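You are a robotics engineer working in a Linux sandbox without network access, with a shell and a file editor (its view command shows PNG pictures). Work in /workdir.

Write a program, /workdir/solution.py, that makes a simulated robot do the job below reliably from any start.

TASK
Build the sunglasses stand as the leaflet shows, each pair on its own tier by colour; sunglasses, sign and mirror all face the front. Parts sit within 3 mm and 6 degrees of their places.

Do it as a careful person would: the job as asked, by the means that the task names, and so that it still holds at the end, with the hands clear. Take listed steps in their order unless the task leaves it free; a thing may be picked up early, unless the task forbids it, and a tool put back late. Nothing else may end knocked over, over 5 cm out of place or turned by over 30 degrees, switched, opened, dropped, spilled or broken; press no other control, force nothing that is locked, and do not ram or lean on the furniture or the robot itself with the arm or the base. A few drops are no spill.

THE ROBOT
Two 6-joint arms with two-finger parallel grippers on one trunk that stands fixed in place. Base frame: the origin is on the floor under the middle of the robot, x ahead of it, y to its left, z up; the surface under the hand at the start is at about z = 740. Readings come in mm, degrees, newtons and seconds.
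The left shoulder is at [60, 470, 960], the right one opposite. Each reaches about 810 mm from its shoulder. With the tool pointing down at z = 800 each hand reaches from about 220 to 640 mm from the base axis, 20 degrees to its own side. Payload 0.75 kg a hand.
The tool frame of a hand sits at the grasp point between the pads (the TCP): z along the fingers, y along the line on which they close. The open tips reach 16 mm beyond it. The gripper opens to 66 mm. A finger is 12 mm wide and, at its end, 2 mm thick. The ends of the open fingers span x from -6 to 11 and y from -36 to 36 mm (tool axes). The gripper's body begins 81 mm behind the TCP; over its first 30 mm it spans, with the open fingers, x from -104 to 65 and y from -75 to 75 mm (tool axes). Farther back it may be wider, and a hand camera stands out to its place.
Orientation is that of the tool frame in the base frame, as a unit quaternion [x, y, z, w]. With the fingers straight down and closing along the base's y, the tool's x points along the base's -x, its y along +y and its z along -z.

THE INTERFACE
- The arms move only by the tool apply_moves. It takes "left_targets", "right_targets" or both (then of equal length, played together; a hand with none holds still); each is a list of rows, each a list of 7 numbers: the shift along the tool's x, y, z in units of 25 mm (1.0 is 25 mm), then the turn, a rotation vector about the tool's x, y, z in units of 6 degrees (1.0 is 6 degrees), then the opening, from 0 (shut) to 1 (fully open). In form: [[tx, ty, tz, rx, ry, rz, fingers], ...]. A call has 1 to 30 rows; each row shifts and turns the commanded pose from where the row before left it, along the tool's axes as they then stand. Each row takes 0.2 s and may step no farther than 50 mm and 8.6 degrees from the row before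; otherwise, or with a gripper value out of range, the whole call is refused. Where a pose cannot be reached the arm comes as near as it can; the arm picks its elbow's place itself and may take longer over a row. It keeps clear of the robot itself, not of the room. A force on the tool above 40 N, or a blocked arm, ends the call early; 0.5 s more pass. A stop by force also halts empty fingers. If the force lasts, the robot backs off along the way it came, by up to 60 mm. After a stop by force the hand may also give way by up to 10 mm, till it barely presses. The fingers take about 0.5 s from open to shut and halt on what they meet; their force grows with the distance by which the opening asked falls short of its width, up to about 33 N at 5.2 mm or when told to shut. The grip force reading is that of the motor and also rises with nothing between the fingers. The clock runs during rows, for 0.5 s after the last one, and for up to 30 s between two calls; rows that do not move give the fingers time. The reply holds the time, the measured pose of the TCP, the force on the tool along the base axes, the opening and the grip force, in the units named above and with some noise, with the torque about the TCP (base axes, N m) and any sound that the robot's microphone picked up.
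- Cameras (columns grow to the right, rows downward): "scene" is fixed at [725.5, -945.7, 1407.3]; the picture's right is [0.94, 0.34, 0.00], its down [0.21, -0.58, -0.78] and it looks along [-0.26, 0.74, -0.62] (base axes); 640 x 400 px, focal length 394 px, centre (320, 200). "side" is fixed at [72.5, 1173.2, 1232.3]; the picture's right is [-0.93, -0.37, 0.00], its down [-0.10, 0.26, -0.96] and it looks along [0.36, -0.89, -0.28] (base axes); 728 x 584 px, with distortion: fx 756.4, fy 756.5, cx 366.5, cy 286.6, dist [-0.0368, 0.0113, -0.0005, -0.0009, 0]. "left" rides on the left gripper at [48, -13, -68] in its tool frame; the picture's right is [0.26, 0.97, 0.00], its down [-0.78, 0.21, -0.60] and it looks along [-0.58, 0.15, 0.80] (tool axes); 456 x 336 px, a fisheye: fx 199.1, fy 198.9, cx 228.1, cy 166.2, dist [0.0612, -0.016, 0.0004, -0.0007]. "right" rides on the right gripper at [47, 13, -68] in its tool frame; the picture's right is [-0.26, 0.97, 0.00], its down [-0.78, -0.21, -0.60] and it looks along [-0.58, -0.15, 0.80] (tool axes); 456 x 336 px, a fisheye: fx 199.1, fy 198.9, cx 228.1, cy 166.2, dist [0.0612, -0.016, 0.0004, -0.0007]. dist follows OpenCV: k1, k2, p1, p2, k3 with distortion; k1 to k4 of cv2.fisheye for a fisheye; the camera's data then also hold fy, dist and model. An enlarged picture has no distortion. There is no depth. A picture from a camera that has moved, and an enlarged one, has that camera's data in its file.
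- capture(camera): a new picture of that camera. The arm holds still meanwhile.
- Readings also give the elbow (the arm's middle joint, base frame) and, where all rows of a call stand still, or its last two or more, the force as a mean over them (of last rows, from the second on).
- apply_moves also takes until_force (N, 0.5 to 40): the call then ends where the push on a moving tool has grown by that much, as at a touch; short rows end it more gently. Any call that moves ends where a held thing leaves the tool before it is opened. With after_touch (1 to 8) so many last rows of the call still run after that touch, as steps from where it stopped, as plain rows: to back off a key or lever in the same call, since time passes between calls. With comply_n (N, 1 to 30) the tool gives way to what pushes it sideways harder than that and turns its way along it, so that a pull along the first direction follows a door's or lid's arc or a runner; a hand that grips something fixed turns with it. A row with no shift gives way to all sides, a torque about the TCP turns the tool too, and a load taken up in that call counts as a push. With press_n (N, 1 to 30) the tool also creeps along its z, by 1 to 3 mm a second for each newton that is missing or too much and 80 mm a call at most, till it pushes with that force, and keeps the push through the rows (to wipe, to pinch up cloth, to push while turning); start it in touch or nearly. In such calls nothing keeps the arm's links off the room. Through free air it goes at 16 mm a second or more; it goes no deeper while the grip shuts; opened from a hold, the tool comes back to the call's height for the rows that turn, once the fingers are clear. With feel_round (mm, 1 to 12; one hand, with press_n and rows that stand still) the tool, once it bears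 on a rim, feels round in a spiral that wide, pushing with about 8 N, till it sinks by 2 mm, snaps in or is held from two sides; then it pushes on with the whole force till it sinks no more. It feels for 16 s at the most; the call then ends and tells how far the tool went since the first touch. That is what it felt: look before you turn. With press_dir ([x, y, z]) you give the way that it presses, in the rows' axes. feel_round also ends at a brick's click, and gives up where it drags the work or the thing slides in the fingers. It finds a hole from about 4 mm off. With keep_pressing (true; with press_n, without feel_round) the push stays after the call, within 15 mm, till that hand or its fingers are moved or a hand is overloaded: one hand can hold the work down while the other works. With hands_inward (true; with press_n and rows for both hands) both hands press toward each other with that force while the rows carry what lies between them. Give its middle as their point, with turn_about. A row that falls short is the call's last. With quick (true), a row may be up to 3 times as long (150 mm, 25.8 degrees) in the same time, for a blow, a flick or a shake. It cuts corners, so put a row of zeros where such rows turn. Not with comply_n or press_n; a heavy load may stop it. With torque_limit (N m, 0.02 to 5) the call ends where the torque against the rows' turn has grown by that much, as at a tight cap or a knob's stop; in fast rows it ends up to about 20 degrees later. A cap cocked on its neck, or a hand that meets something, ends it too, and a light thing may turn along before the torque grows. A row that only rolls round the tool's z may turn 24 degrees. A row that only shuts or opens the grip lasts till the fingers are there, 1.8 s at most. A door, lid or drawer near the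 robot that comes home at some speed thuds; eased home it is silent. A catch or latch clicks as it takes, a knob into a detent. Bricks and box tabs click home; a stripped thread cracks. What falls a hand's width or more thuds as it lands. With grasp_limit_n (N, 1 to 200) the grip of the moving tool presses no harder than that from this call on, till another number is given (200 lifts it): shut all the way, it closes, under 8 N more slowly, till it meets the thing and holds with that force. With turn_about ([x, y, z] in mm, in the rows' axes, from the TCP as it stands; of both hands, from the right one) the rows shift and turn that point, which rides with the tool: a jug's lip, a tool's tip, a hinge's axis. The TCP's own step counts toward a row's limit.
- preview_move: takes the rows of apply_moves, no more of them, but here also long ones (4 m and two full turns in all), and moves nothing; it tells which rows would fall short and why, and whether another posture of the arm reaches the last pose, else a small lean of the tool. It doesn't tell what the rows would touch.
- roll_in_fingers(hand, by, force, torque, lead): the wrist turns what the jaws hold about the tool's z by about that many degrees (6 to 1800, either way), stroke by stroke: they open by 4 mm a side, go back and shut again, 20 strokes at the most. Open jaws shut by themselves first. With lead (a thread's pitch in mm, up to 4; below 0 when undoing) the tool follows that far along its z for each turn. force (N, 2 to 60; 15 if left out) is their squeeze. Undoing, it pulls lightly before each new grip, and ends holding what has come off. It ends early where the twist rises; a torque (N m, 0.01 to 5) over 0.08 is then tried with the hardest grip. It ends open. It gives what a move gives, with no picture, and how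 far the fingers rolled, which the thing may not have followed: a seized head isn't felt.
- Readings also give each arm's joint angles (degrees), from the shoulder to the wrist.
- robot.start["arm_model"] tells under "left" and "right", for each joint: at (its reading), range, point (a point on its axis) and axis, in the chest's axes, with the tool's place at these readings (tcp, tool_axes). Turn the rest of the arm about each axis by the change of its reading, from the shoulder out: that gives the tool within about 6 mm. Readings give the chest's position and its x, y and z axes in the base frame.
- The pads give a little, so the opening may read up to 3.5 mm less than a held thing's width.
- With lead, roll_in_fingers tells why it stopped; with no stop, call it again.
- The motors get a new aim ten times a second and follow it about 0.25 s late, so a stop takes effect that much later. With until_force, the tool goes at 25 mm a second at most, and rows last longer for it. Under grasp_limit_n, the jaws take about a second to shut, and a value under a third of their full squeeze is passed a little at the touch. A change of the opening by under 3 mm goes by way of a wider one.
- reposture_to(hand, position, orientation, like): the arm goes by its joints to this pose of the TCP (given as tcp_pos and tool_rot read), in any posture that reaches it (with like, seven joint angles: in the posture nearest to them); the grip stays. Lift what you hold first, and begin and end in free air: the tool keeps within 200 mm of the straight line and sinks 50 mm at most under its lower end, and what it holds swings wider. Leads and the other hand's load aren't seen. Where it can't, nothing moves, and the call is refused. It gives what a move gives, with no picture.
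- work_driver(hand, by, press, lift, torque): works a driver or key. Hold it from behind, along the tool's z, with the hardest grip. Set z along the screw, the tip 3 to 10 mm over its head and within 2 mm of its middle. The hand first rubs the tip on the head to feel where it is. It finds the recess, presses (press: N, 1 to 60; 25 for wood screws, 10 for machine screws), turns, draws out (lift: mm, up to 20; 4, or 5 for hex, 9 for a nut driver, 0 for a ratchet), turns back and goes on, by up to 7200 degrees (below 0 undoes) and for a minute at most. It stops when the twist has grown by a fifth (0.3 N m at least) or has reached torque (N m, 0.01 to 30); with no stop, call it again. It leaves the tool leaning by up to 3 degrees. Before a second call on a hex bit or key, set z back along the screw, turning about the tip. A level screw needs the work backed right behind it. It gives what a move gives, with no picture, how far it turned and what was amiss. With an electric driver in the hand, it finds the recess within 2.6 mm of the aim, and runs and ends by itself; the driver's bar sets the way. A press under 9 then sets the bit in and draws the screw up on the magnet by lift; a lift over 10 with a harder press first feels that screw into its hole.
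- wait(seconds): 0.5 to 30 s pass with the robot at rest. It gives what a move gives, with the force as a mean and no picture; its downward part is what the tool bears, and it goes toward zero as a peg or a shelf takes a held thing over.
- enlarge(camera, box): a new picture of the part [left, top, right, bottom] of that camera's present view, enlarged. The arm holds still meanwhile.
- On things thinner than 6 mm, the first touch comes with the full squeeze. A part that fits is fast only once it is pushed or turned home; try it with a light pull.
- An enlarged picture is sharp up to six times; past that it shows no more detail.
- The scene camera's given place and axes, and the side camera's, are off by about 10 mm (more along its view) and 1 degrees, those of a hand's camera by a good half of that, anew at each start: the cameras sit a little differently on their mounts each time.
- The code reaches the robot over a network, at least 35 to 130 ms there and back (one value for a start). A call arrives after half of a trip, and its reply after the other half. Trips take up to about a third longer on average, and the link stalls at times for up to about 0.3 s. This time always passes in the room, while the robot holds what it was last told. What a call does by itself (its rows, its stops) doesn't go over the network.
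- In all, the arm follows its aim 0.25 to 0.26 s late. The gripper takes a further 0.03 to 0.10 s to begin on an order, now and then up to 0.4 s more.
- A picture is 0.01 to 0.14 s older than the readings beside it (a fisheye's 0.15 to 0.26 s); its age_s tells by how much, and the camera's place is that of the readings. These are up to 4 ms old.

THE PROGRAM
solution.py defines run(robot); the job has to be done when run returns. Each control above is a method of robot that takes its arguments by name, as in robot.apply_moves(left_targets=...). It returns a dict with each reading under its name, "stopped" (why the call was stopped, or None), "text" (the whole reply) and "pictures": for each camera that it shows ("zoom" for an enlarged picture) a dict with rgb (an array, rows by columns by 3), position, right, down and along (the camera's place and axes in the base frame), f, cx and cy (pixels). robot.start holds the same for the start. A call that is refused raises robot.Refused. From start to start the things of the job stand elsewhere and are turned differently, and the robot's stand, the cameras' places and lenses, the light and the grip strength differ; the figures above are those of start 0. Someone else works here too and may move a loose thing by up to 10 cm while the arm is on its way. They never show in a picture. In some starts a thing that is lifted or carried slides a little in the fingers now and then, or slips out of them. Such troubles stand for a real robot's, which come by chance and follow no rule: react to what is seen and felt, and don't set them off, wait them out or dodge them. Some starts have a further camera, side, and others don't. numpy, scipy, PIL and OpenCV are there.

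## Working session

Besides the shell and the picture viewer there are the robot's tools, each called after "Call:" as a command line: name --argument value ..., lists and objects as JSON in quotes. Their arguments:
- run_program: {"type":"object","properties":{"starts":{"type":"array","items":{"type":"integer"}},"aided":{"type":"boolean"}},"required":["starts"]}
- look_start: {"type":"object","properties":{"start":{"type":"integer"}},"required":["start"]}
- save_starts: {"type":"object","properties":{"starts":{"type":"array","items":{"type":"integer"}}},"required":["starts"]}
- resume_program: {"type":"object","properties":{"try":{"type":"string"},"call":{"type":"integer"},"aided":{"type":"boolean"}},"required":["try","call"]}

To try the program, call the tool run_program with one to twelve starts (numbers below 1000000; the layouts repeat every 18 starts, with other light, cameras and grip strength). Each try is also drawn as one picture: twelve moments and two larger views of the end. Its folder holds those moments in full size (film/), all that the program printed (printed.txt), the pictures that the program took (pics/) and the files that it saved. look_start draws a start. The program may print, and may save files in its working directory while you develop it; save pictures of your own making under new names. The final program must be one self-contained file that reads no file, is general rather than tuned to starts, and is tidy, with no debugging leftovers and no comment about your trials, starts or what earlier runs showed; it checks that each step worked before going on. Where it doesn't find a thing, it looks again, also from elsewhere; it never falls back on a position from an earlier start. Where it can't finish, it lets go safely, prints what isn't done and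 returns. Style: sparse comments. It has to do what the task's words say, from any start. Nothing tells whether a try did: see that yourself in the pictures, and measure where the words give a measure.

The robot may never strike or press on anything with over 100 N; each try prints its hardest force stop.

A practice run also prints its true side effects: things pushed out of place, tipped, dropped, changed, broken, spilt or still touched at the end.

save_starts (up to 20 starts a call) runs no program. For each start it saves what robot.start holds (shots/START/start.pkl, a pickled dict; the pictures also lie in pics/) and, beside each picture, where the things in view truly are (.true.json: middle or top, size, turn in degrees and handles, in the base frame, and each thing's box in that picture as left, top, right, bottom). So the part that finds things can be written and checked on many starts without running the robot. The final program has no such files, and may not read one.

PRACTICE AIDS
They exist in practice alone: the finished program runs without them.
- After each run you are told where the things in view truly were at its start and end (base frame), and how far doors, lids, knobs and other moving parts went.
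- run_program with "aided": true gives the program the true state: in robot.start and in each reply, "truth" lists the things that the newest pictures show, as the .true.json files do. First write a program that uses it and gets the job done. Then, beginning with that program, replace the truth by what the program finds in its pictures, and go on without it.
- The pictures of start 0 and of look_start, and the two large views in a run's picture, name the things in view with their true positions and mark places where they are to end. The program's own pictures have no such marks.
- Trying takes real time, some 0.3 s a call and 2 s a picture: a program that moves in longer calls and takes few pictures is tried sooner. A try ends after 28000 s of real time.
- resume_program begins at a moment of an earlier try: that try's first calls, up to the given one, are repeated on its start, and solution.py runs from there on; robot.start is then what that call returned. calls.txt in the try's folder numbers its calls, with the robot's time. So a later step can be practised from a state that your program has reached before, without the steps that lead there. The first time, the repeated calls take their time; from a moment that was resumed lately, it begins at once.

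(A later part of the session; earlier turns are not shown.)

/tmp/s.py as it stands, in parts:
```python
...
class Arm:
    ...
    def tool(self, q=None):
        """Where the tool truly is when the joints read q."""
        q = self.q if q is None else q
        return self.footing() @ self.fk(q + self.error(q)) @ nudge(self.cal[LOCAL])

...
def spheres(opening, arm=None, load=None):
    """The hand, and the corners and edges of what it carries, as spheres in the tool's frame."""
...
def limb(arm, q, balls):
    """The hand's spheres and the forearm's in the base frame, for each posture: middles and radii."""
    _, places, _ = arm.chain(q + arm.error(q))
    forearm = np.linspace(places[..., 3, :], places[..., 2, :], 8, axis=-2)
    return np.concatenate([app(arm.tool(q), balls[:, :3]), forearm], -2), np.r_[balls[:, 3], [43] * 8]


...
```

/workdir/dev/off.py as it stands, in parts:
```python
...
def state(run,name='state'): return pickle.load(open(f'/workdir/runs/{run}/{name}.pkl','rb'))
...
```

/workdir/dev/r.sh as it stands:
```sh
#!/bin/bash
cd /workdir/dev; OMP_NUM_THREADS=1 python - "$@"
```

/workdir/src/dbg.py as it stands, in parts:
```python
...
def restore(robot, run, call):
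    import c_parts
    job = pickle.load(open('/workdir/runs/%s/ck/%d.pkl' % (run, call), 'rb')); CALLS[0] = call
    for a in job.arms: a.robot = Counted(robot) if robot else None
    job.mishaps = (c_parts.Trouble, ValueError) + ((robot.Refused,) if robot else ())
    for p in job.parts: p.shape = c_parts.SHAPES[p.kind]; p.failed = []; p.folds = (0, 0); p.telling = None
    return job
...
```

```bash
cd /workdir; sed -n '425,453p;596,640p' runs/044_start262/log.txt | cut -c1-190; grep -h "PASS" runs/04[134]_start*/log.txt | awk '{print $3,$4,$5,$6,$7,$8,$9,$10,$11,$12,$13,$14,$15,$16,$17,$18}'
```

```text
 710   carry T [-1.   0.1  1.5  0.2  0.4  0.2] [ 0.8 -0.1  2.4]
 712   carry T [-1.  -0.8 -0.2 -0.1  0.   0.1] [-3.9 -3.4  1.6]
 712   home -0.2
 713   tenon 0.84
 713   try 0 True [0. 0.] [-0.3 -0.1]
 716 L122 r tbar[0.67 0.63 0.94 n255 s0.7] beam[0.54 0.52 0.99 n127 s0.6] post[0.63 0.43 0.95 n84 s1.0] !tbar[0.00 0.00 0.00 n0 s0.0] beam[0.45 0.46 0.94 n131 s0.4] post[0.67 0.43 0.75 n39 s
 717   RESULT temple bar True 0.67 0.69 [-0.7 -0.2 -0.4  0.3 -0.1  0.5]
 717   tenon 0.95
 718 CHECKPOINT 477 grooved bar
 719 GRASP grooved bar left 101 [611.5  12.9 739.8] tilt -45.0 skew 35 at [0. 0. 9.]
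 723 L123 l gbar[0.68 0.67 0.98 n441 s0.7]
 725 L124 l gbar[0.62 0.34 0.98 n465 s1.0]
 725   at grip [1.4 0.4 0.7]
 726   width 23.4 24
 728   wider grooved bar False 0.35 272
 728 L125 l gbar[0.60 0.54 0.88 n227 s1.3]
 728 TROUBLE the grooved bar has slid in the fingers 
 731 CHECKPOINT 489 grooved bar
 731 PASS grooved bar left 63 gap 9.0 [ 297.9   -5.8 1028.9] at [0. 0. 9.]
 735 L126 l gbar[0.57 0.48 0.82 n205 s0.3] tbar[0.66 0.58 0.97 n84 s0.7] beam[0.48 0.48 0.93 n87 s2.0] !post[0.66 0.54 0.93 n17 s1.3] tbar[0.56 0.52 0.98 n145 s0.8] !teal[0.00 0.00 0.00 n0 s
 740 L127 r gbar[0.61 0.58 0.76 n405 s0.3] tbar[0.76 0.51 0.96 n64 s0.5] !tbar[0.00 0.00 0.00 n0 s0.0] !tbar[0.00 0.00 0.00 n0 s0.0] !post[0.00 0.00 0.00 n0 s0.0] pink[0.51 0.43 0.83 n110 s0
 742 L128 r gbar[0.61 0.58 0.81 n396 s0.4] tbar[0.58 0.49 0.94 n60 s0.2] !tbar[0.43 0.44 0.75 n19 s0.0] !beam[0.00 0.00 0.00 n0 s0.0] !tbar[0.68 0.50 0.75 n23 s1.1] !beam[0.00 0.00 0.00 n0 s
 744   at grip [-0.2 -0.8  1.5]
 745   at grip [-0.6 -0.3  0.2]
 749   width 25.3 24
 752   REPLY stopped in row 5 (left hand): the force on the tool passed its limit at 40 N (the readings are from after the stop) (hand on the other arm); the commanded pose is now the measur
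 752 STOP stopped in row 5 (left hand): the force on the tool passed its limit at 40 N (the readings are from after the stop) (hand on the other arm); the commanded pose is now the measured 
 752 TROUBLE the left arm was stopped on its way 
 753 CHECKPOINT 503 grooved bar
1040   RESULT cap True 0.71 0.73 [-0.1 -0.5  0.5 -0.1  0.2  0.3]
1040 CHECKPOINT 662 mirror
1040 GRASP mirror left 65 [663.3 192.1 758.3] tilt 45.0 skew 0 at [ 0.  0. 50.]
1045 L163 l mirror[0.73 0.50 0.95 n73 s0.8] holder[0.49 0.47 0.78 n60 s0.5]
1047 L164 l mirror[0.73 0.50 0.95 n73 s0.5] holder[0.49 0.44 0.74 n67 s0.2]
1048   at grip [-0.3  0.2 -0.2]
1048   width 5.1 6.2
1050 L165 l mirror[0.60 0.50 0.94 n62 s0.7] holder[0.45 0.44 0.92 n42 s0.2]
1050   held [-0.6  0.   0.3 -0.   0.4 -0.1]
1051 PASS mirror left 161 gap 37.0 [ 291.2   14.  1133.4] at [ 0.   2.5 -6. ]
1055 L166 l mirror[0.78 0.50 0.94 n63 s0.3] !cap[0.00 0.00 0.00 n0 s0.0] !post[0.00 0.00 0.00 n0 s0.0] tbar[0.46 0.44 0.98 n149 s0.4] !pink[0.00 0.00 0.00 n0 s0.0] !beam[0.00 0.00 0.00 n0 s0
1059 L167 r mirror[0.85 0.63 0.94 n73 s0.5] tbar[0.54 0.47 0.96 n84 s0.4] tbar[0.48 0.42 0.96 n76 s0.3] holder[0.31 0.26 0.88 n97 s0.6]
1062 L168 r mirror[0.81 0.63 0.92 n72 s1.0] tbar[0.52 0.49 0.96 n62 s0.4] tbar[0.35 0.35 0.93 n47 s0.2] teal[0.63 0.48 0.56 n210 s0.6] yellow[0.65 0.44 0.54 n163 s0.5] tbar[0.55 0.49 0.93 n3
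1064   at grip [-4.3  2.5  3.3]
1065   at grip [-4.3  2.2  3.2]
1066   at grip [-2.3  1.5  1.5]
1066   at grip [-2.1  1.3  1.3]
1067   width 0.0 36.0
1069 TROUBLE the fingers missed the mirror 
1070 CHECKPOINT 687 mirror
1071 PASS mirror left 162 gap 27.0 [ 358.8 -116.6 1141. ] at [38.  0. 22.]
1076 L169 l mirror[0.85 0.50 0.95 n46 s0.3]
1080 L170 r mirror[0.74 0.50 0.75 n67 s0.3] cap[0.77 0.62 0.99 n132 s0.6] !post[0.81 0.50 0.75 n25 s0.2] tbar[0.56 0.50 0.94 n73 s0.4]
1082 L171 r mirror[0.74 0.50 0.75 n90 s0.3] cap[0.77 0.60 0.97 n138 s0.4] !post[0.72 0.50 0.75 n11 s0.1] tbar[0.43 0.43 0.88 n41 s0.1]
1085   at grip [-0.4  1.6  1.9]
1085   at grip [1.4 1.9 2.2]
1086   at grip [1.3 0.5 1.7]
1087   at grip [ 1.2 -0.2  0. ]
1088   width 5.0 6.2
1093 L172 r mirror[0.73 0.50 0.75 n32 s0.4] cap[0.78 0.62 0.98 n118 s1.1] !post[0.00 0.00 0.00 n0 s0.0] pink[0.53 0.46 0.49 n117 s0.8]
1094 PASS mirror right 59 gap 21.0 [ 327.9  132.4 1126.7] at [ 0.  0. 50.]
1099 L173 r mirror[0.54 0.50 0.75 n31 s0.3] !tbar[0.00 0.00 0.00 n0 s0.0] pink[0.50 0.42 0.84 n68 s0.3] !beam[0.00 0.00 0.00 n0 s0.0] !post[0.00 0.00 0.00 n0 s0.0] gbar[0.41 0.29 0.73 n137 s
1103 L174 l mirror[0.67 0.50 0.75 n61 s0.7]
1105 L175 l mirror[0.46 0.45 0.75 n66 s1.4]
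1107   at grip [ 0.4 -0.2  0.3]
1108   width 5.2 6.2
1114 L176 l mirror[0.47 0.46 0.75 n62 s1.1] cap[0.59 0.50 0.91 n35 s1.6] !tbar[0.00 0.00 0.00 n0 s0.0]
1118 L177 l mirror[0.72 0.52 0.75 n59 s0.6] cap[0.79 0.55 0.98 n100 s0.9]
1119   carry   [-0.5 -0.9  0.5 -0.2 -0.1  0.3] [10.1 -9.1  2.6]
1120   carry   [-0.5 -0.6  1.2 -0.3  0.   0.2] [ 9.5 -9.3  1.3]
1121 L178 l mirror[0.73 0.51 0.75 n59 s0.4] cap[0.75 0.55 0.94 n121 s1.1] pink[0.61 0.46 0.45 n121 s0.4]
1121 CHECKPOINT 723 enter
1124   carry   [-0.2 -0.4  0.1 -0.   0.2 -0.3] [ 1.5 -1.3  1.1]
1124   carry   [ 0.2 -0.5  0.3  0.2  0.2  0.1] [ 5.9 -5.5 -1.2]
1125   carry T [-0.4 -0.4  1.8 -0.2  0.2 -0. ] [ 1.2 -0.5  2.3]
temple bar right 33 gap 26.0 [ 403.5 4.1 1051.5] at [0. 0. 7.5]  
sign left 29 gap 18.0 [ 418.2 56.1 1013.4] at [ 0. 0. 19.]  
mirror left 29 gap 24.0 [ 427.9 -28.7 1168. ] at [ 0. 0. 50.] 
pink sunglasses left 14 gap 27.0 [ 333.1 -13.9 1123.5] at [ 3.5 0. 31. ]
mirror left 17 gap 26.0 [ 351.8 -62.1 1047.5] at [ 0. 0. 50.]  
mirror left 150 gap 37.0 [ 348.8 -150.6 1004.4] at [ 0. 2.5 -6. ] 
mirror right 10 gap 42.0 [ 330.2 -199.4 959.1] at [ 0. 0. 50.]  
temple bar right 51 gap 19.0 [ 353.3 -23.9 1059.9] at [0. 0. 7.5]  
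temple bar right 66 gap 18.0 [ 410.9 52.3 1087.8] at [0. 0. 7.5]  
sign left 24 gap 20.0 [309. 78.1 961. ] at [ 0. 0. 19.]  
mirror left 23 gap 25.0 [ 318.3 137.5 1156.8] at [ 0. 0. 50.]  
cap right 31 gap 26.0 [ 363.8 -28. 1149.8] at [ 0. 0. 40.]  
temple bar right 52 gap 18.0 [ 369.8 -75.3 1005.7] at [0. 0. 7.5]  
temple bar right 52 gap 18.0 [ 312.2 -179.9 929.1] at [0. 0. 7.5]  
temple bar right 34 gap 33.0 [ 304.7 -134.7 1144.8] at [0. 0. 7.5]  
temple bar right 51 gap 19.0 [ 444.7 -133.9 909.1] at [0. 0. 7.5]  
temple bar right 45 gap 20.0 [ 319.1 -28.6 1013. ] at [0. 0. 7.5] 
temple bar right 32 gap 25.0 [509.2 -39.4 910.8] at [0. 0. 7.5]   
sign left 27 gap 20.0 [ 316.2 11.8 1051.6] at [ 0. 0. 19.]  
mirror left 15 gap 24.0 [ 363. 92.9 1067.8] at [ 0. 0. 50.]  
sign left 268 gap 20.0 [333.8 -22.7 995. ] at [ 0. 0. 19.]  
sign right 162 gap 23.0 [ 341.2 -10. 1098.6] at [-26. -2.5 9. ]  
sign left 44 gap 9.0 [287.5 -31.5 993.6] at [ 0. 0. 19.]   
grooved bar left 63 gap 9.0 [ 297.9 -5.8 1028.9] at [0. 0. 9.]  
pink sunglasses left 17 gap 26.0 [ 355.2 -14.3 1106.3] at [ 3.5 0. 31. ]
mirror left 161 gap 37.0 [ 291.2 14. 1133.4] at [ 0. 2.5 -6. ] 
mirror left 162 gap 27.0 [ 358.8 -116.6 1141. ] at [38. 0. 22.]  
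mirror right 59 gap 21.0 [ 327.9 132.4 1126.7] at [ 0. 0. 50.]  
temple bar right 51 gap 19.0 [ 356.9 -49.7 1010.1] at [0. 0. 7.5]  
temple bar right 54 gap 17.0 [ 391. -58.5 1025.2] at [0. 0. 7.5]  
temple bar right 36 gap 32.0 [ 327.7 102.7 1012.3] at [0. 0. 7.5]  
sign left 23 gap 20.0 [367. -9.7 904.8] at [ 0. 0. 19.]   
sign left 27 gap 18.0 [464.6 -88.9 942.4] at [ 0. 0. 19.]   
mirror left 26 gap 25.0 [ 409.1 -39.7 1112.4] at [ 0. 0. 50.]  
mirror left 15 gap 25.0 [ 285.5 123.3 1154. ] at [ 0. 0. 50.] 
```

```bash
cd /workdir; dev/r.sh <<'EOF' 2>&1 | tail -40
from fake import *
np.set_printoptions(precision=0, suppress=True, linewidth=200)
run='044_start262'; S=state(run); j=dbg.restore(None,run,503)
A={a.name:a for a in j.arms}
ms=[m for m in S['moves'] if m['look']==128]
qr=[m for m in ms if m['arm']=='right'][-1]['q']
R,L=A['right'],A['left']
for m in ms: print(m['arm'],m['start'],m['path'].round(),m['q'],m['force'])
m=[m for m in ms if m['arm']=='left'][-1]
hb=J.spheres(24,R); pts,rad=J.limb(R,qr,hb)
q=np.linspace(m['start'],m['path'][0],12)
for qq in [*q,m['q']]:
    p,r=J.limb(L,qq,J.spheres(38,L)); d=J.norm(p[:,None]-pts[None],axis=2)-r[:,None]-rad[None]
    i,k=np.unravel_index(d.argmin(),d.shape); print(qq,round(d.min()),i,k,len(p), J.app(J.inv(L.tool(qq)),p[i]),r[i],J.app(J.inv(R.tool(qr)),pts[k]),rad[k])
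print(R.tool(qr)[:3].round(2).tolist(), L.tool(m['q'])[:3].round(2).tolist())
EOF
grep -n "^49[5-9]\|^50[0-4]" runs/044_start262/calls.txt
```

```text
right [45. 32. 58. 39. 91. 63.] [[45. 32. 60. 39. 89. 63.]
 [46. 32. 61. 39. 88. 62.]] [46. 32. 61. 39. 88. 62.] [8. 7. 1.]
right [46. 32. 61. 39. 88. 62.] [[46. 32. 62. 39. 87. 62.]] [46. 32. 62. 39. 87. 62.] [1. 1. 2.]
right [46. 32. 62. 39. 87. 62.] [[46. 32. 62. 39. 87. 62.]] [46. 32. 62. 39. 87. 62.] [-1. -2.  1.]
left [-75.  28.  64.  38.  78. -51.] [[-76.  28.  63.  38.  80. -51.]
 [-77.  28.  62.  38.  82. -51.]
 [-77.  27.  60.  38.  83. -50.]
 [-78.  27.  59.  38.  85. -50.]] [-76.  28.  59.  37.  86. -49.] [  1.  11. -20.]
left [-76.  28.  59.  37.  86. -49.] [[-78.  18.  57.  38.  98. -42.]
 [ 16. -19. 113.   0.  86.   1.]] [-78.  28.  58.  37.  93. -47.] [-0. -0.  1.]
left [-78.  28.  57.  37.  93. -47.] [[-78.  31.  45.  38. 101. -41.]
 [-80.  18.  54.  38. 105. -40.]
 [ 16. -19. 113.   0.  86.   1.]] [ 15. -19. 113.   0.  85.   0.] [3. 1. 3.]
right [48. 31. 61. 42. 87. 63.] [[ 35.  20.  70.  17.  73. 124.]
 [ 35.  21.  77.  19.  65. 121.]] [ 37.  19.  78.  21.  65. 122.] [-1. -1.  2.]
[-78.  28.  57.  37.  93. -47.] 115 46 41 61 [ -80.  -16. -130.] 30.0 [ 14. -60. -98.] 18.0
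[-78.  29.  56.  37.  93. -46.] 116 46 41 61 [ -80.  -16. -130.] 30.0 [ 14. -60. -98.] 18.0
[-78.  29.  55.  37.  94. -45.] 119 46 41 61 [ -80.  -16. -130.] 30.0 [ 14. -60. -98.] 18.0
[-78.  29.  54.  37.  95. -45.] 121 46 41 61 [ -80.  -16. -130.] 30.0 [ 14. -60. -98.] 18.0
[-78.  29.  53.  37.  96. -44.] 123 46 41 61 [ -80.  -16. -130.] 30.0 [ 14. -60. -98.] 18.0
[-78.  29.  52.  37.  96. -44.] 125 46 41 61 [ -80.  -16. -130.] 30.0 [ 14. -60. -98.] 18.0
[-78.  30.  50.  37.  97. -43.] 128 46 41 61 [ -80.  -16. -130.] 30.0 [ 14. -60. -98.] 18.0
[-78.  30.  49.  37.  98. -43.] 130 46 41 61 [ -80.  -16. -130.] 30.0 [ 14. -60. -98.] 18.0
[-78.  30.  48.  37.  99. -42.] 133 46 41 61 [ -80.  -16. -130.] 30.0 [ 14. -60. -98.] 18.0
[-78.  30.  47.  37.  99. -42.] 136 46 41 61 [ -80.  -16. -130.] 30.0 [ 14. -60. -98.] 18.0
[-78.  30.  46.  38. 100. -41.] 139 46 41 61 [ -80.  -16. -130.] 30.0 [ 14. -60. -98.] 18.0
[-78.  31.  45.  38. 101. -41.] 141 32 41 61 [-11. -32. -42.] 13.0 [ 14. -60. -98.] 18.0
[ 15. -19. 113.   0.  85.   0.] 562 41 52 61 [ 14. -60. -98.] 18.0 [ 53.  13. -74.] 17.0
[[0.04, 1.0, 0.01, 426.53], [0.87, -0.04, 0.49, -111.78], [0.49, -0.01, -0.87, 1012.33]] [[-0.97, -0.25, -0.0, 307.27], [-0.25, 0.97, -0.04, 536.62], [0.01, -0.03, -1.0, 1045.46]]
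495:495 772.0 s enlarge
496:496 773.8 s apply_moves
497:497 775.1 s apply_moves
498:498 776.1 s apply_moves
499:499 782.0 s apply_moves
500:500 783.2 s apply_moves
501:501 785.4 s apply_moves
502:502 787.0 s apply_moves
503:503 788.1 s apply_moves
504:504 789.0 s reposture_to
```

```bash
cd /workdir; cp -r src bak_ctx16a; wc -l src/*.py; cat src/j_job.py
```

```text
   105 src/a_geo.py
   163 src/b_shape.py
   132 src/c_parts.py
   243 src/d_vision.py
    66 src/dbg.py
   224 src/e_arm.py
   279 src/f_world.py
   220 src/g_plan.py
   285 src/h_cell.py
   273 src/i_hands.py
   264 src/i_join.py
   443 src/j_job.py
  2697 total
from i_join import *  #D

# ---------------------------------------------------------------- the job

RESTAGE, HANDOVER = 50, 110
OVERHANG = Shape().block(0, 30.5, 0, 60, 166, 145, 1, 1, ANY).done()  # where the tiers stand over the table


def stand_at(T):
    poses = [T]
    for _, parent, place, _ in STEPS[1:]:
        poses.append(poses[parent] @ pose(place))
    return [(SHAPES[step[0]], T) for step, T in zip(STEPS, poses)]


def track_between(start, end):
    n = 2 + int(norm((end - start)[:3, 3]) / 25)
    return pose(np.linspace(start[:3, 3], end[:3, 3], n), start[:3, :3])


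def ferrying(site):
    """Whether the stand leaves free the stretch of table that both arms reach."""
    return norm(site[:2, 3] - [330, 0]) > 230


def detours(kind, placing, ferry):
    """What it costs each arm to get on from each grip: by setting the part down, and by passing it over."""
    grips, onward = GRIPS[kind], placing
    for _ in range(3):
        taken = onward + np.where(grips.skews, np.inf, grips.costs)
        passed = np.array([np.where(grips.shareable, costs, np.inf).min(1) for costs in taken[::-1]]) + HANDOVER
        retaken = np.where(grips.upright, taken, np.inf).min(None if ferry else 1, keepdims=True)
        parked = np.where(grips.upright, retaken + RESTAGE, np.inf) + np.zeros((2, 1))
        onward = np.min([placing, parked, passed], 0)
    return parked, passed


class Job(Joiner):
    def __init__(self, robot):
        super().__init__(robot)
        self.site, self.mishaps = None, (Trouble, robot.Refused, ValueError)

    def loose(self, kind=None):
        return [p for p in self.parts if not p.built and p.kind in PINCHES and kind in (None, p.kind)]

    def fixtures(self, more=()):
        return Obstacles([(p.shape, p.T) for p in self.parts if p.kind in FIXTURES] + [*more])

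    def placing(self, kind, goal, obstacles, depth):
        """What each grip of each arm costs at the goal."""
        grips = GRIPS[kind]
        costs = [self.costs(kind, T, obstacles, depth + 30, grips.firm) for T in goal @ turns(kind)]
        return np.min(costs, 0) - grips.costs

    def in_the_way(self, site):
        """The things that stand on the plinth's way to the site, too near it, or where the tiers will hang over."""
        plinth = self.the("plinth")

        def gap(part):
            local = app(inv(track_between(plinth.T, site)), app(part.T, part.shape.edges[::6, :3]))
            gaps = norm(np.maximum(abs(local[..., :2]) - [60, 86], 0), axis=-1)
            under = norm(np.maximum(abs(local[-1] - OVERHANG.centre) - OVERHANG.halves[0], 0), axis=-1).min()
            return min(gaps[1:].min() - 10, (gaps[-1] - np.where(local[-1, :, 2] > 40, 35, 0)).min(),
                       under - 18 * (part.kind in PINCHES))
        staying = norm((site - plinth.T)[:3, 3]) < 1
        return [part for part in self.parts if part is not plinth and gap(part) < (-9 if staying else 0)]

    def choose_site(self):
        """Where the stand is easiest to build. The plinth is too heavy to lift, so it keeps its heading."""
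        here, fixtures, taking = self.the("plinth").T, self.fixtures(), {}
        for kind, grips in GRIPS.items():
            costs = np.array([self.costs(kind, part.T, fixtures, only=grips.upright | grips.firm)
                              for part in self.loose(kind)])
            regrip = np.where(np.isfinite(costs.min(2, keepdims=True)) & (kind not in SLOTS), RESTAGE, np.inf)
            costs = np.minimum(np.where(grips.firm, costs - grips.costs, np.inf), regrip)
            taking[kind] = [np.minimum(costs, transfer).mean(0) + grips.costs
                            for transfer in (HANDOVER + ROUGH, HANDOVER + ROUGH if kind in SLOTS else RESTAGE + 20)]

        def effort(site):
            cost = sum(30 if part.kind in MOVABLE else np.inf for part in self.in_the_way(site))
            corners = app(site, SHAPES["plinth"].corners)
            if site is not here and (corners[:, 0].min() < 245 or self.within(corners) < -25):
                return np.inf
            return cost + 40 * (site is not here) + 0.1 * norm((site - here)[:3, 3])
        best, chosen, movable = np.inf, None, np.isfinite(self.costs("plinth", here, fixtures).min())
        spots = lattice(range(330, 520, 30), range(-170, 200, 30))
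        for _ in range(2):
            sites = [here] + [pose((x, y, TABLE), here[:3, :3]) for x, y in spots if movable and x >= 330]
            for cost, site in sorted(((effort(site), site) for site in sites), key=lambda pair: pair[0]):
                stand = stand_at(site)
                for n in (18, 1, 3, 13, 4, 14, 5, 15, 17, 2, 16):
                    if cost < best:
                        kind, _, _, depth = STEPS[n]
                        placing = self.placing(kind, stand[n][1], self.fixtures(stand[:n]), depth)
                        cost += (placing + taking[kind][int(ferrying(site))]).min()
                if cost < best:
                    best, chosen = cost, site
            if chosen is None:
                raise Trouble("there is no place where the arms can build the stand")
            spots = chosen[:2, 3] + lattice((-12, 0, 12), (-12, 0, 12))
        dbg.log("SITE", chosen[:2, 3], heading(here[:3, 0]), best)  #D
        return chosen

    def reserved(self):
        """The room that the whole stand will take, and the plinth on its way there."""
        if self.site is None or not (plinth := self.the("plinth")):
            return []
        track = [(plinth.shape, T) for T in track_between(plinth.T, self.site)]
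        return [*stand_at(self.site), (OVERHANG, self.site), *track]

    def park(self, arm, onward=None):
        """Sets the held part down on a free spot, off the site, from which it can be taken on its onward way."""
        part, grips = arm.held, GRIPS[arm.held.kind]
        onward = np.tile(np.where(grips.firm, 0, np.inf), (2, 1)) if onward is None else onward
        onward = np.where(grips.upright & (grips.skews == 0), onward, np.inf)
        now, later = self.obstacles(), self.obstacles(more=self.reserved())
        tips = spheres(arm.wide)[:2 * len(FINGER)]
        z = TABLE + max(1 - (app(inv(part.T), tips[:, :3])[:, 2] - 1.25 * tips[:, 3]).min(), 0)
        spots = pose(RNG.uniform((290, -700, z), (680, 500, z), (6000, 3)), spin(2, RNG.uniform(0, 360, 6000)))
        spots = spots[reachable(arm, spots @ inv(part.T))[1] > 6]
        ahead = onward + grips.costs + 20 * (1 + grips.poses[:, 2, 2])
        ahead = np.min([np.where(reachable(self.arms[a], spots @ grips.poses[g])[1] > 8, ahead[a, g], np.inf)
                        for a in (0, 1) for g in np.argsort(ahead[a])[:12]], 0)
        outline = app(spots, part.shape.edges[::len(part.shape.edges) // 40, :3])
        room = np.where(outline[..., 0].min(1) > self.bounds[0][0], later.distance(outline, table=False), 0)
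        if part.shuns:
            room[norm((spots - part.shuns.T)[:, :2, 3], axis=1) < 250] = 0
        bound = 0.02 * norm((spots - part.where())[:, :2, 3], axis=1) + np.where(room > 14, 0.8 * (50 - room), np.inf)
        bound -= 1.5 * np.minimum(self.within(outline), 0)
        best, chosen = np.inf, None
        for n, i in enumerate(np.argsort(bound + ahead)[:200]):
            cost = bound[i] + access(arm, (spots[i] @ inv(part.T))[None], np.array([arm.wide]), now, HOVER)[0]
            if cost < best and (n < 15 or chosen is None):
                retaking = self.costs(part.kind, raised(spots[i], TABLE - z), later, only=np.isfinite(onward))
                cost += (retaking + onward).min()
                best, chosen = (cost, spots[i]) if cost < best else (best, chosen)
        if chosen is None:
            raise Trouble("there is no room to set the %s down" % part.kind)
        dbg.log("PARK", part.kind, chosen[:2, 3], round(best), self.within(app(chosen, part.shape.corners)).round(), app(chosen, part.shape.corners)[:, 1].max().round())  #D
        self.set_down(arm, chosen)

    def holding(self):
        """The arm that holds a part which can be set down, if any."""
        return next((arm for arm in self.arms if arm.held and GRIPS[arm.held.kind].upright[arm.grip]), None)

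    def busy(self):
        """What it costs each arm to take hold of something."""
        return np.array([[np.inf if arm.held else 0] for arm in self.arms])

    def blockers(self, part, price, *spared):
        """The fewest loose parts that have to go for a fair price, which is reckoned without the parts it is given."""
        gone = [p for p in self.loose() if p is not part and p not in spared and p.kind in MOVABLE]
        fair = price(gone).min() + 2 * RESTAGE
        if np.isinf(fair):
            self.unsure += [part] * (part.kind in MOVABLE)
            raise Trouble("the %s is out of reach" % part.kind)
        if price([]).min() < fair:
            return []
        for other in sorted(gone, key=lambda p: -norm((p.T - part.T)[:3, 3])):
            if price([p for p in gone if p is not other]).min() < fair:
                gone.remove(other)
        for other in gone:
            other.shuns = part
        dbg.log("BLOCKERS", part.kind, [p.kind for p in gone])  #D
        return gone

    def draw_in(self, part, price):
        """Pulls a flat part that is too far out for any grip to where its price is fair; tells whether it did."""
        arm = min(self.arms, key=lambda arm: norm(arm.shoulder - part.T[:3, 3]))
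        if part.kind not in MORTISES or part.T[2, 2] < 0.99 or arm.held:
            return False
        tools, obstacles, options = hooks(part.kind), self.obstacles(part), []
        for far, turn in lattice((45, 70, 95), (0, -30, 30)):
            shift = far * spin(2, heading(arm.shoulder - part.T[:3, 3]) + turn)[:, 0]
            track = track_between(part.T, pose(shift) @ part.T)
            costs = np.max([access(arm, T @ tools, np.zeros(len(tools)), obstacles, HOVER) for T in track], 0)
            room = obstacles.distance(app(track, part.shape.edges[::4, :3]), table=False).min()
            options.append((costs.min() + price(shift) + 0.2 * far + 5 * max(5 - room, 0), costs.argmin(), shift))
        cost, i, shift = min(options, key=lambda option: option[0])
        if np.isfinite(cost):
            self.pull(part, arm, tools[i], shift)
        return np.isfinite(cost)

    def take(self, parts, onward=None, *spared):
        """Picks up the one of these parts that costs least, with what each grip costs afterwards, or one in its way."""
        def price(part, gone=(), shift=(0, 0, 0)):
            fallen = part.T[2, 2] < 0.9
            ahead = np.where(GRIPS[part.kind].upright | fallen, 0, np.inf) if onward is None else onward
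            costs = self.costs(part.kind, pose(shift) @ part.T, self.obstacles(part, *gone), only=np.isfinite(ahead))
            return costs + ahead + self.busy()
        part = min(parts, key=lambda p: min(price(p).min(), 1000 + price(p, self.loose()).min()))
        if np.isinf(price(part, self.loose()).min()) and self.draw_in(part, lambda shift: price(part, (), shift).min()):
            return self.take(parts, onward, *spared)
        blockers = self.blockers(part, lambda gone: price(part, gone), *spared)
        if blockers:
            return self.take(blockers, None, part, *spared)
        poses = GRIPS[part.kind].poses
        costs = price(part) + 8 * self.setbacks * RNG.random(len(poses))
        for a, g in part.failed:
            costs[a] += 15 * (abs(poses - poses[g]) < [0.25, 0.25, 0.25, 8]).all((1, 2))
        a, g = np.argwhere(costs == costs.min())[0]
        part.failed.append((a, g))
        self.pick(part, self.arms[a], g)
        part.failed.clear()
        return self.arms[a]

    def set_aside(self, parts):
        arm = self.holding() or self.take(parts)
        if arm is self.holding():
            return self.park(arm)
        self.put_away(arm)
        self.find_missing()

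    def cut_off(self):
        """The loose parts that the growing stand would keep the hands from."""
        stand, kinds = stand_at(self.site), [step[0] for step in STEPS]

        def price(part, steps):
            grips = GRIPS[part.kind]
            costs = self.costs(part.kind, part.T, self.fixtures(stand[:steps]), only=grips.upright)
            return (costs + RESTAGE * ~grips.firm).min()
        return [part for part in self.loose() if part.kind not in SLOTS
                and price(part, len(kinds) - 1 - kinds[::-1].index(part.kind)) > price(part, len(self.stand)) + RESTAGE]

    def bring(self, kind, goal, depth):
        """Gets a part of this kind into a hand so that it can go to the goal; tells the arm and the part's turn."""
        grips, ferry = GRIPS[kind], ferrying(self.site)
        for _ in range(10):
            if (arm := self.holding()) and arm.held.kind != kind:
                self.park(arm)
                continue
            arm = next((arm for arm in self.arms if arm.held), None)
            if arm and arm.held.kind != kind:
                self.put_away(arm)
                raise Trouble("a hand had to be freed for the %s" % kind)
            bare = self.placing(kind, goal, self.obstacles(*self.loose()), depth)

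            def price(gone):
                costs = self.placing(kind, goal, self.obstacles(*gone), depth)
                return costs[np.isfinite(bare).any(1)].min(1, initial=np.inf).sum()
            if not arm and (blockers := self.blockers(self.stand[0], price)):
                self.set_aside(blockers)
                continue
            placing = self.placing(kind, goal, self.obstacles(), depth)
            parked, passed = detours(kind, placing, ferry)
            onward = np.min([placing, parked, passed], 0)
            if not (arm or self.loose(kind)):
                raise Trouble("the %s has gone" % kind)
            if not arm:
                self.take([part for part in self.loose(kind) if part.parent] or self.loose(kind), onward)
                continue
            a, g = self.arms.index(arm), arm.grip
            T = raised(goal, 2.5) @ turns(kind) @ inv(arm.held.T)
            direct = access(arm, T, np.full(len(T), arm.wide), self.obstacles(), depth + 30, -3)
            firm = grips.firm[g] and slip(inv(grips.squared[g]), arm.held.T)[0] < 10
            if firm and direct.min() < min(parked[a, g], passed[a, g], 1000) + 20:
                return arm, turns(kind)[direct.argmin()]
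            if parked[a, g] < passed[a, g]:
                self.park(arm, np.minimum(placing, passed))
            else:
                self.hand_over(arm, onward[1 - a] + grips.costs)
        raise Trouble("no way to bring the %s" % kind)

    def turn_holder(self):
        """Where the sign or the mirror is out of reach, the holder is turned and drawn in a little by the sign."""
        sign, holder, grips = self.the("sign"), self.the("holder"), GRIPS["sign"]
        others, apart = self.obstacles(sign), self.obstacles(*map(self.the, ("holder", *SLOTS)))

        def price(move):
            around = self.obstacles(*self.loose(), holder, more=[(SHAPES["holder"], move @ holder.T)])
            return sum(self.costs(kind, move @ self.the(kind).T, around, only=GRIPS[kind].firm).min() for kind in SLOTS)
        if price(np.eye(4)) < 75:
            return
        options, arm = [], min(self.arms, key=lambda arm: norm(arm.shoulder - sign.T[:3, 3]))
        for skew, far, turn in lattice((0, -10, 10, -20, 20), (0, 15, 30), (0, -45, 45)):
            turned = about(sign.T[:3, 3], skew)
            move = pose(far * spin(2, heading(arm.shoulder - sign.T[:3, 3]) + turn)[:, 0]) @ turned
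            cost = sum(access(arm, T @ sign.T @ grips.poses, grips.openings + 0.5 * abs(skew), others, HOVER)
                       for T in (turned, move)) + np.where(grips.firm, 0, np.inf)
            room = apart.distance(app(move @ holder.T, holder.shape.edges[:, :3]), table=False)
            total = price(move) + 0.3 * (cost.min() + far + abs(skew)) + 5 * max(5 - room, 0)
            options.append((total, cost.argmin(), move, skew))
        cost, g, move, skew = min(options, key=lambda option: option[0])
        dbg.log("HOLDER", price(np.eye(4)), cost, skew, (move @ holder.T - holder.T)[:2, 3])  #D
        if cost < price(np.eye(4)):
            self.drag(sign, arm, g, move @ sign.T, skew)
            self.scan(raised(holder.T, 40)[:3, 3], 240, span=0.4)

    def lay_plinth(self):
        plinth = self.the("plinth")

        def price(gone=()):
            costs = np.maximum.accumulate([self.costs("plinth", T, self.obstacles(plinth, *gone)) for T in track])
            return costs[1:] + 20 * np.arange(len(track) - 1)[::-1, None, None] + self.busy()
        self.site = self.choose_site()
        for _ in range(16):
            track = track_between(plinth.T, self.site)
            if self.holding() or self.in_the_way(self.site):
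                self.set_aside(self.in_the_way(self.site))
            elif norm((self.site - plinth.T)[:3, 3]) < 10:
                break
            elif blockers := self.blockers(plinth, price):
                self.set_aside(blockers)
            else:
                i, a, g = np.argwhere((costs := price()) == costs.min())[0]
                self.drag(plinth, self.arms[a], g, track[i + 1])
                self.site = self.choose_site()
        plinth.built, self.site = True, plinth.T
        self.stand.append(plinth)

    def add_part(self, kind, parent, place, depth):
        dbg.checkpoint(self, kind)  #D
        parent, plinth = self.stand[parent], self.stand[0]
        place = (np.eye(4) if parent.T[:3, 0] @ plinth.T[:3, 0] > 0 else HALF_TURN) @ pose(place)
        arm, turn = self.bring(kind, parent.T @ place, depth)
        self.insert(arm, parent, place @ turn, depth)

    def review(self):
        """Sunglasses may creep while the stand grows, so each pair is looked at once more; tells what is amiss."""
        faults = []
        for part in [part for part in self.stand[::-1] if "sunglasses" in part.kind]:
            taps, seen = [], self.inspect(part)
            while seen and not seated(part, 5, 2.1) and len(taps) < 4 and self.reseat(part, aim := lead(taps)):
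                seen = self.inspect(part)
                taps.append((aim, misfit(part)[:2]))
            if not (seen and seated(part, 5, 3)):
                faults.append("the %s do not lie right" % part.kind)
        return ", ".join(faults)

    def put_away(self, arm):
        """Lets go of the held part just over a free spot, and upright if the grip allows."""
        part, obstacles = arm.held, self.obstacles(more=self.reserved())
        rest, _ = nearest_rest(part.kind, pose(R=pointing(0, 0)) @ part.T)
        level = inv(part.T if GRIPS[part.kind].upright[arm.grip] else part.T @ inv(rest))[:3, :3]
        T = pose(RNG.uniform((300, -660, TABLE), (640, 500, TABLE), (2000, 3)),
                 spin(2, RNG.uniform(0, 360, 2000)) @ level)
        lowest = app(T[0], self.hand(arm)[:, :3])[:, 2] - self.hand(arm)[:, 3]
        T = raised(T, TABLE - lowest.min() + (8 if part.unseen else 4))
        q, ease = reachable(arm, raised(T, np.array([[0], [60]])))
        T, q = T[ease.min(0) > 8], q[0, ease.min(0) > 8]
        ground = app(T @ part.T, part.shape.edges[::len(part.shape.edges) // 60, :3]) * [1, 1, 0] + (TABLE + 5) * Z
        room = np.min([obstacles.distance(ground, table=False), self.within(ground),
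                       obstacles.clearance(arm, q, self.hand(arm), False)], 0)
        T = T[(0.02 * norm((T - arm.tool())[:, :2, 3], axis=1) - room).argmin()]
        dbg.log("PUTAWAY", part.kind, (T @ part.T)[:3, 3], room.max())  #D
        self.travel(arm, arm.joints(raised(T, 60)))
        self.reach(arm, T, 0.3)
        self.forget(part)
        arm.jaws(min(arm.width + 30, OPEN))
        self.lift(arm, 80)

    def look_again(self, arm):
        """Tells whether the held part shows against another background."""
        self.travel(arm, arm.home)
        arm.held.unseen = not (self.find_in_hand(arm) or arm.held in self.watch(arm, arm.held))
        return not arm.held.unseen

    def recover(self):
        """After a mishap: finds out what the hands hold, lifts them clear and looks for what is missing."""
        for arm in self.arms:
            if arm.held:
                arm.jaws(0)
                if arm.width < 1:
                    self.forget(arm.held)
            if self.obstacles().clearance(arm, arm.q[None], self.hand(arm))[0] < 25:
                self.back_off(arm)
            if arm.held and (self.setbacks == 5 or arm.held.unseen and not self.look_again(arm)):
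                self.put_away(arm)
        if self.astray:
            self.find_stand()
            self.astray, self.site = False, self.stand[0].T
            if len(self.stand) == 1:
                self.stand.pop().built = False
        if self.setbacks == 3 and (arm := self.holding()):
            self.park(arm)

    def back_off(self, arm):
        """Draws the hand away by the clearer way: straight up or, if it is empty, along the fingers."""
        def gap(away):
            q = arm.joints(away(arm.tool(), np.array([8, 16, 28, 45])))
            return self.obstacles().clearance(arm, q, self.hand(arm)).sum()
        away = raised if arm.held else max(raised, behind, key=gap)
        self.reach(arm, away(arm.tool(), 45), 0.3, partly=True)

    def advance(self):
        """Takes the next step of the leaflet."""
        if not self.stand:
            if not self.drawn & set(SLOTS):
                self.turn_holder()
            return self.lay_plinth()
        for _ in range(8):
            if any(arm.held for arm in self.arms) or not (parts := self.cut_off()):
                break
            self.set_aside(parts)
        self.add_part(*STEPS[len(self.stand)])

    def build(self):
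        """Works through the job, recovering from setbacks; tells why it gave up, if it did."""
        furthest = 0
        while self.setbacks < 9:
            try:
                if self.setbacks:
                    self.recover()
                if not self.bounds:
                    self.survey()
                    dbg.save(self, "survey")  #D
                    dbg.checkpoint(self, "start")  #D
                self.find_missing()
                if lacking := [kind for kind in PINCHES if self.missing(kind)]:
                    return "not found: " + ", ".join(lacking)
                if len(self.stand) == len(STEPS):
                    dbg.checkpoint(self, "review")  #D
                    return self.review()
                self.advance()
                if len(self.stand) > furthest:
                    furthest, self.setbacks = len(self.stand), 0
            except self.mishaps as trouble:
                dbg.log("TROUBLE", trouble, "" if isinstance(trouble, Trouble) else dbg.trace())  #D
                self.setbacks, reason = self.setbacks + 1, str(trouble)
                print("Setback:", reason)
        return reason

    def withdraw(self):
        for arm in self.arms:
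            try:
                if arm.held:
                    self.put_away(arm)
                if self.obstacles().clearance(arm, arm.q[None], self.hand(arm))[0] < 25:
                    self.back_off(arm)
                self.travel(arm, arm.home, False)
            except self.mishaps as trouble:
                print("While withdrawing:", trouble)


def run(robot):
    robot = dbg.Counted(robot)  #D
    job = Job(robot)
    reason = job.build()
    job.withdraw()
    dbg.save(job)  #D
    if reason:
        left = ", ".join(step[0] for step in STEPS[len(job.stand):])
        print("Not done: %s. Still to fit: %s." % (reason, left or "nothing"))
```

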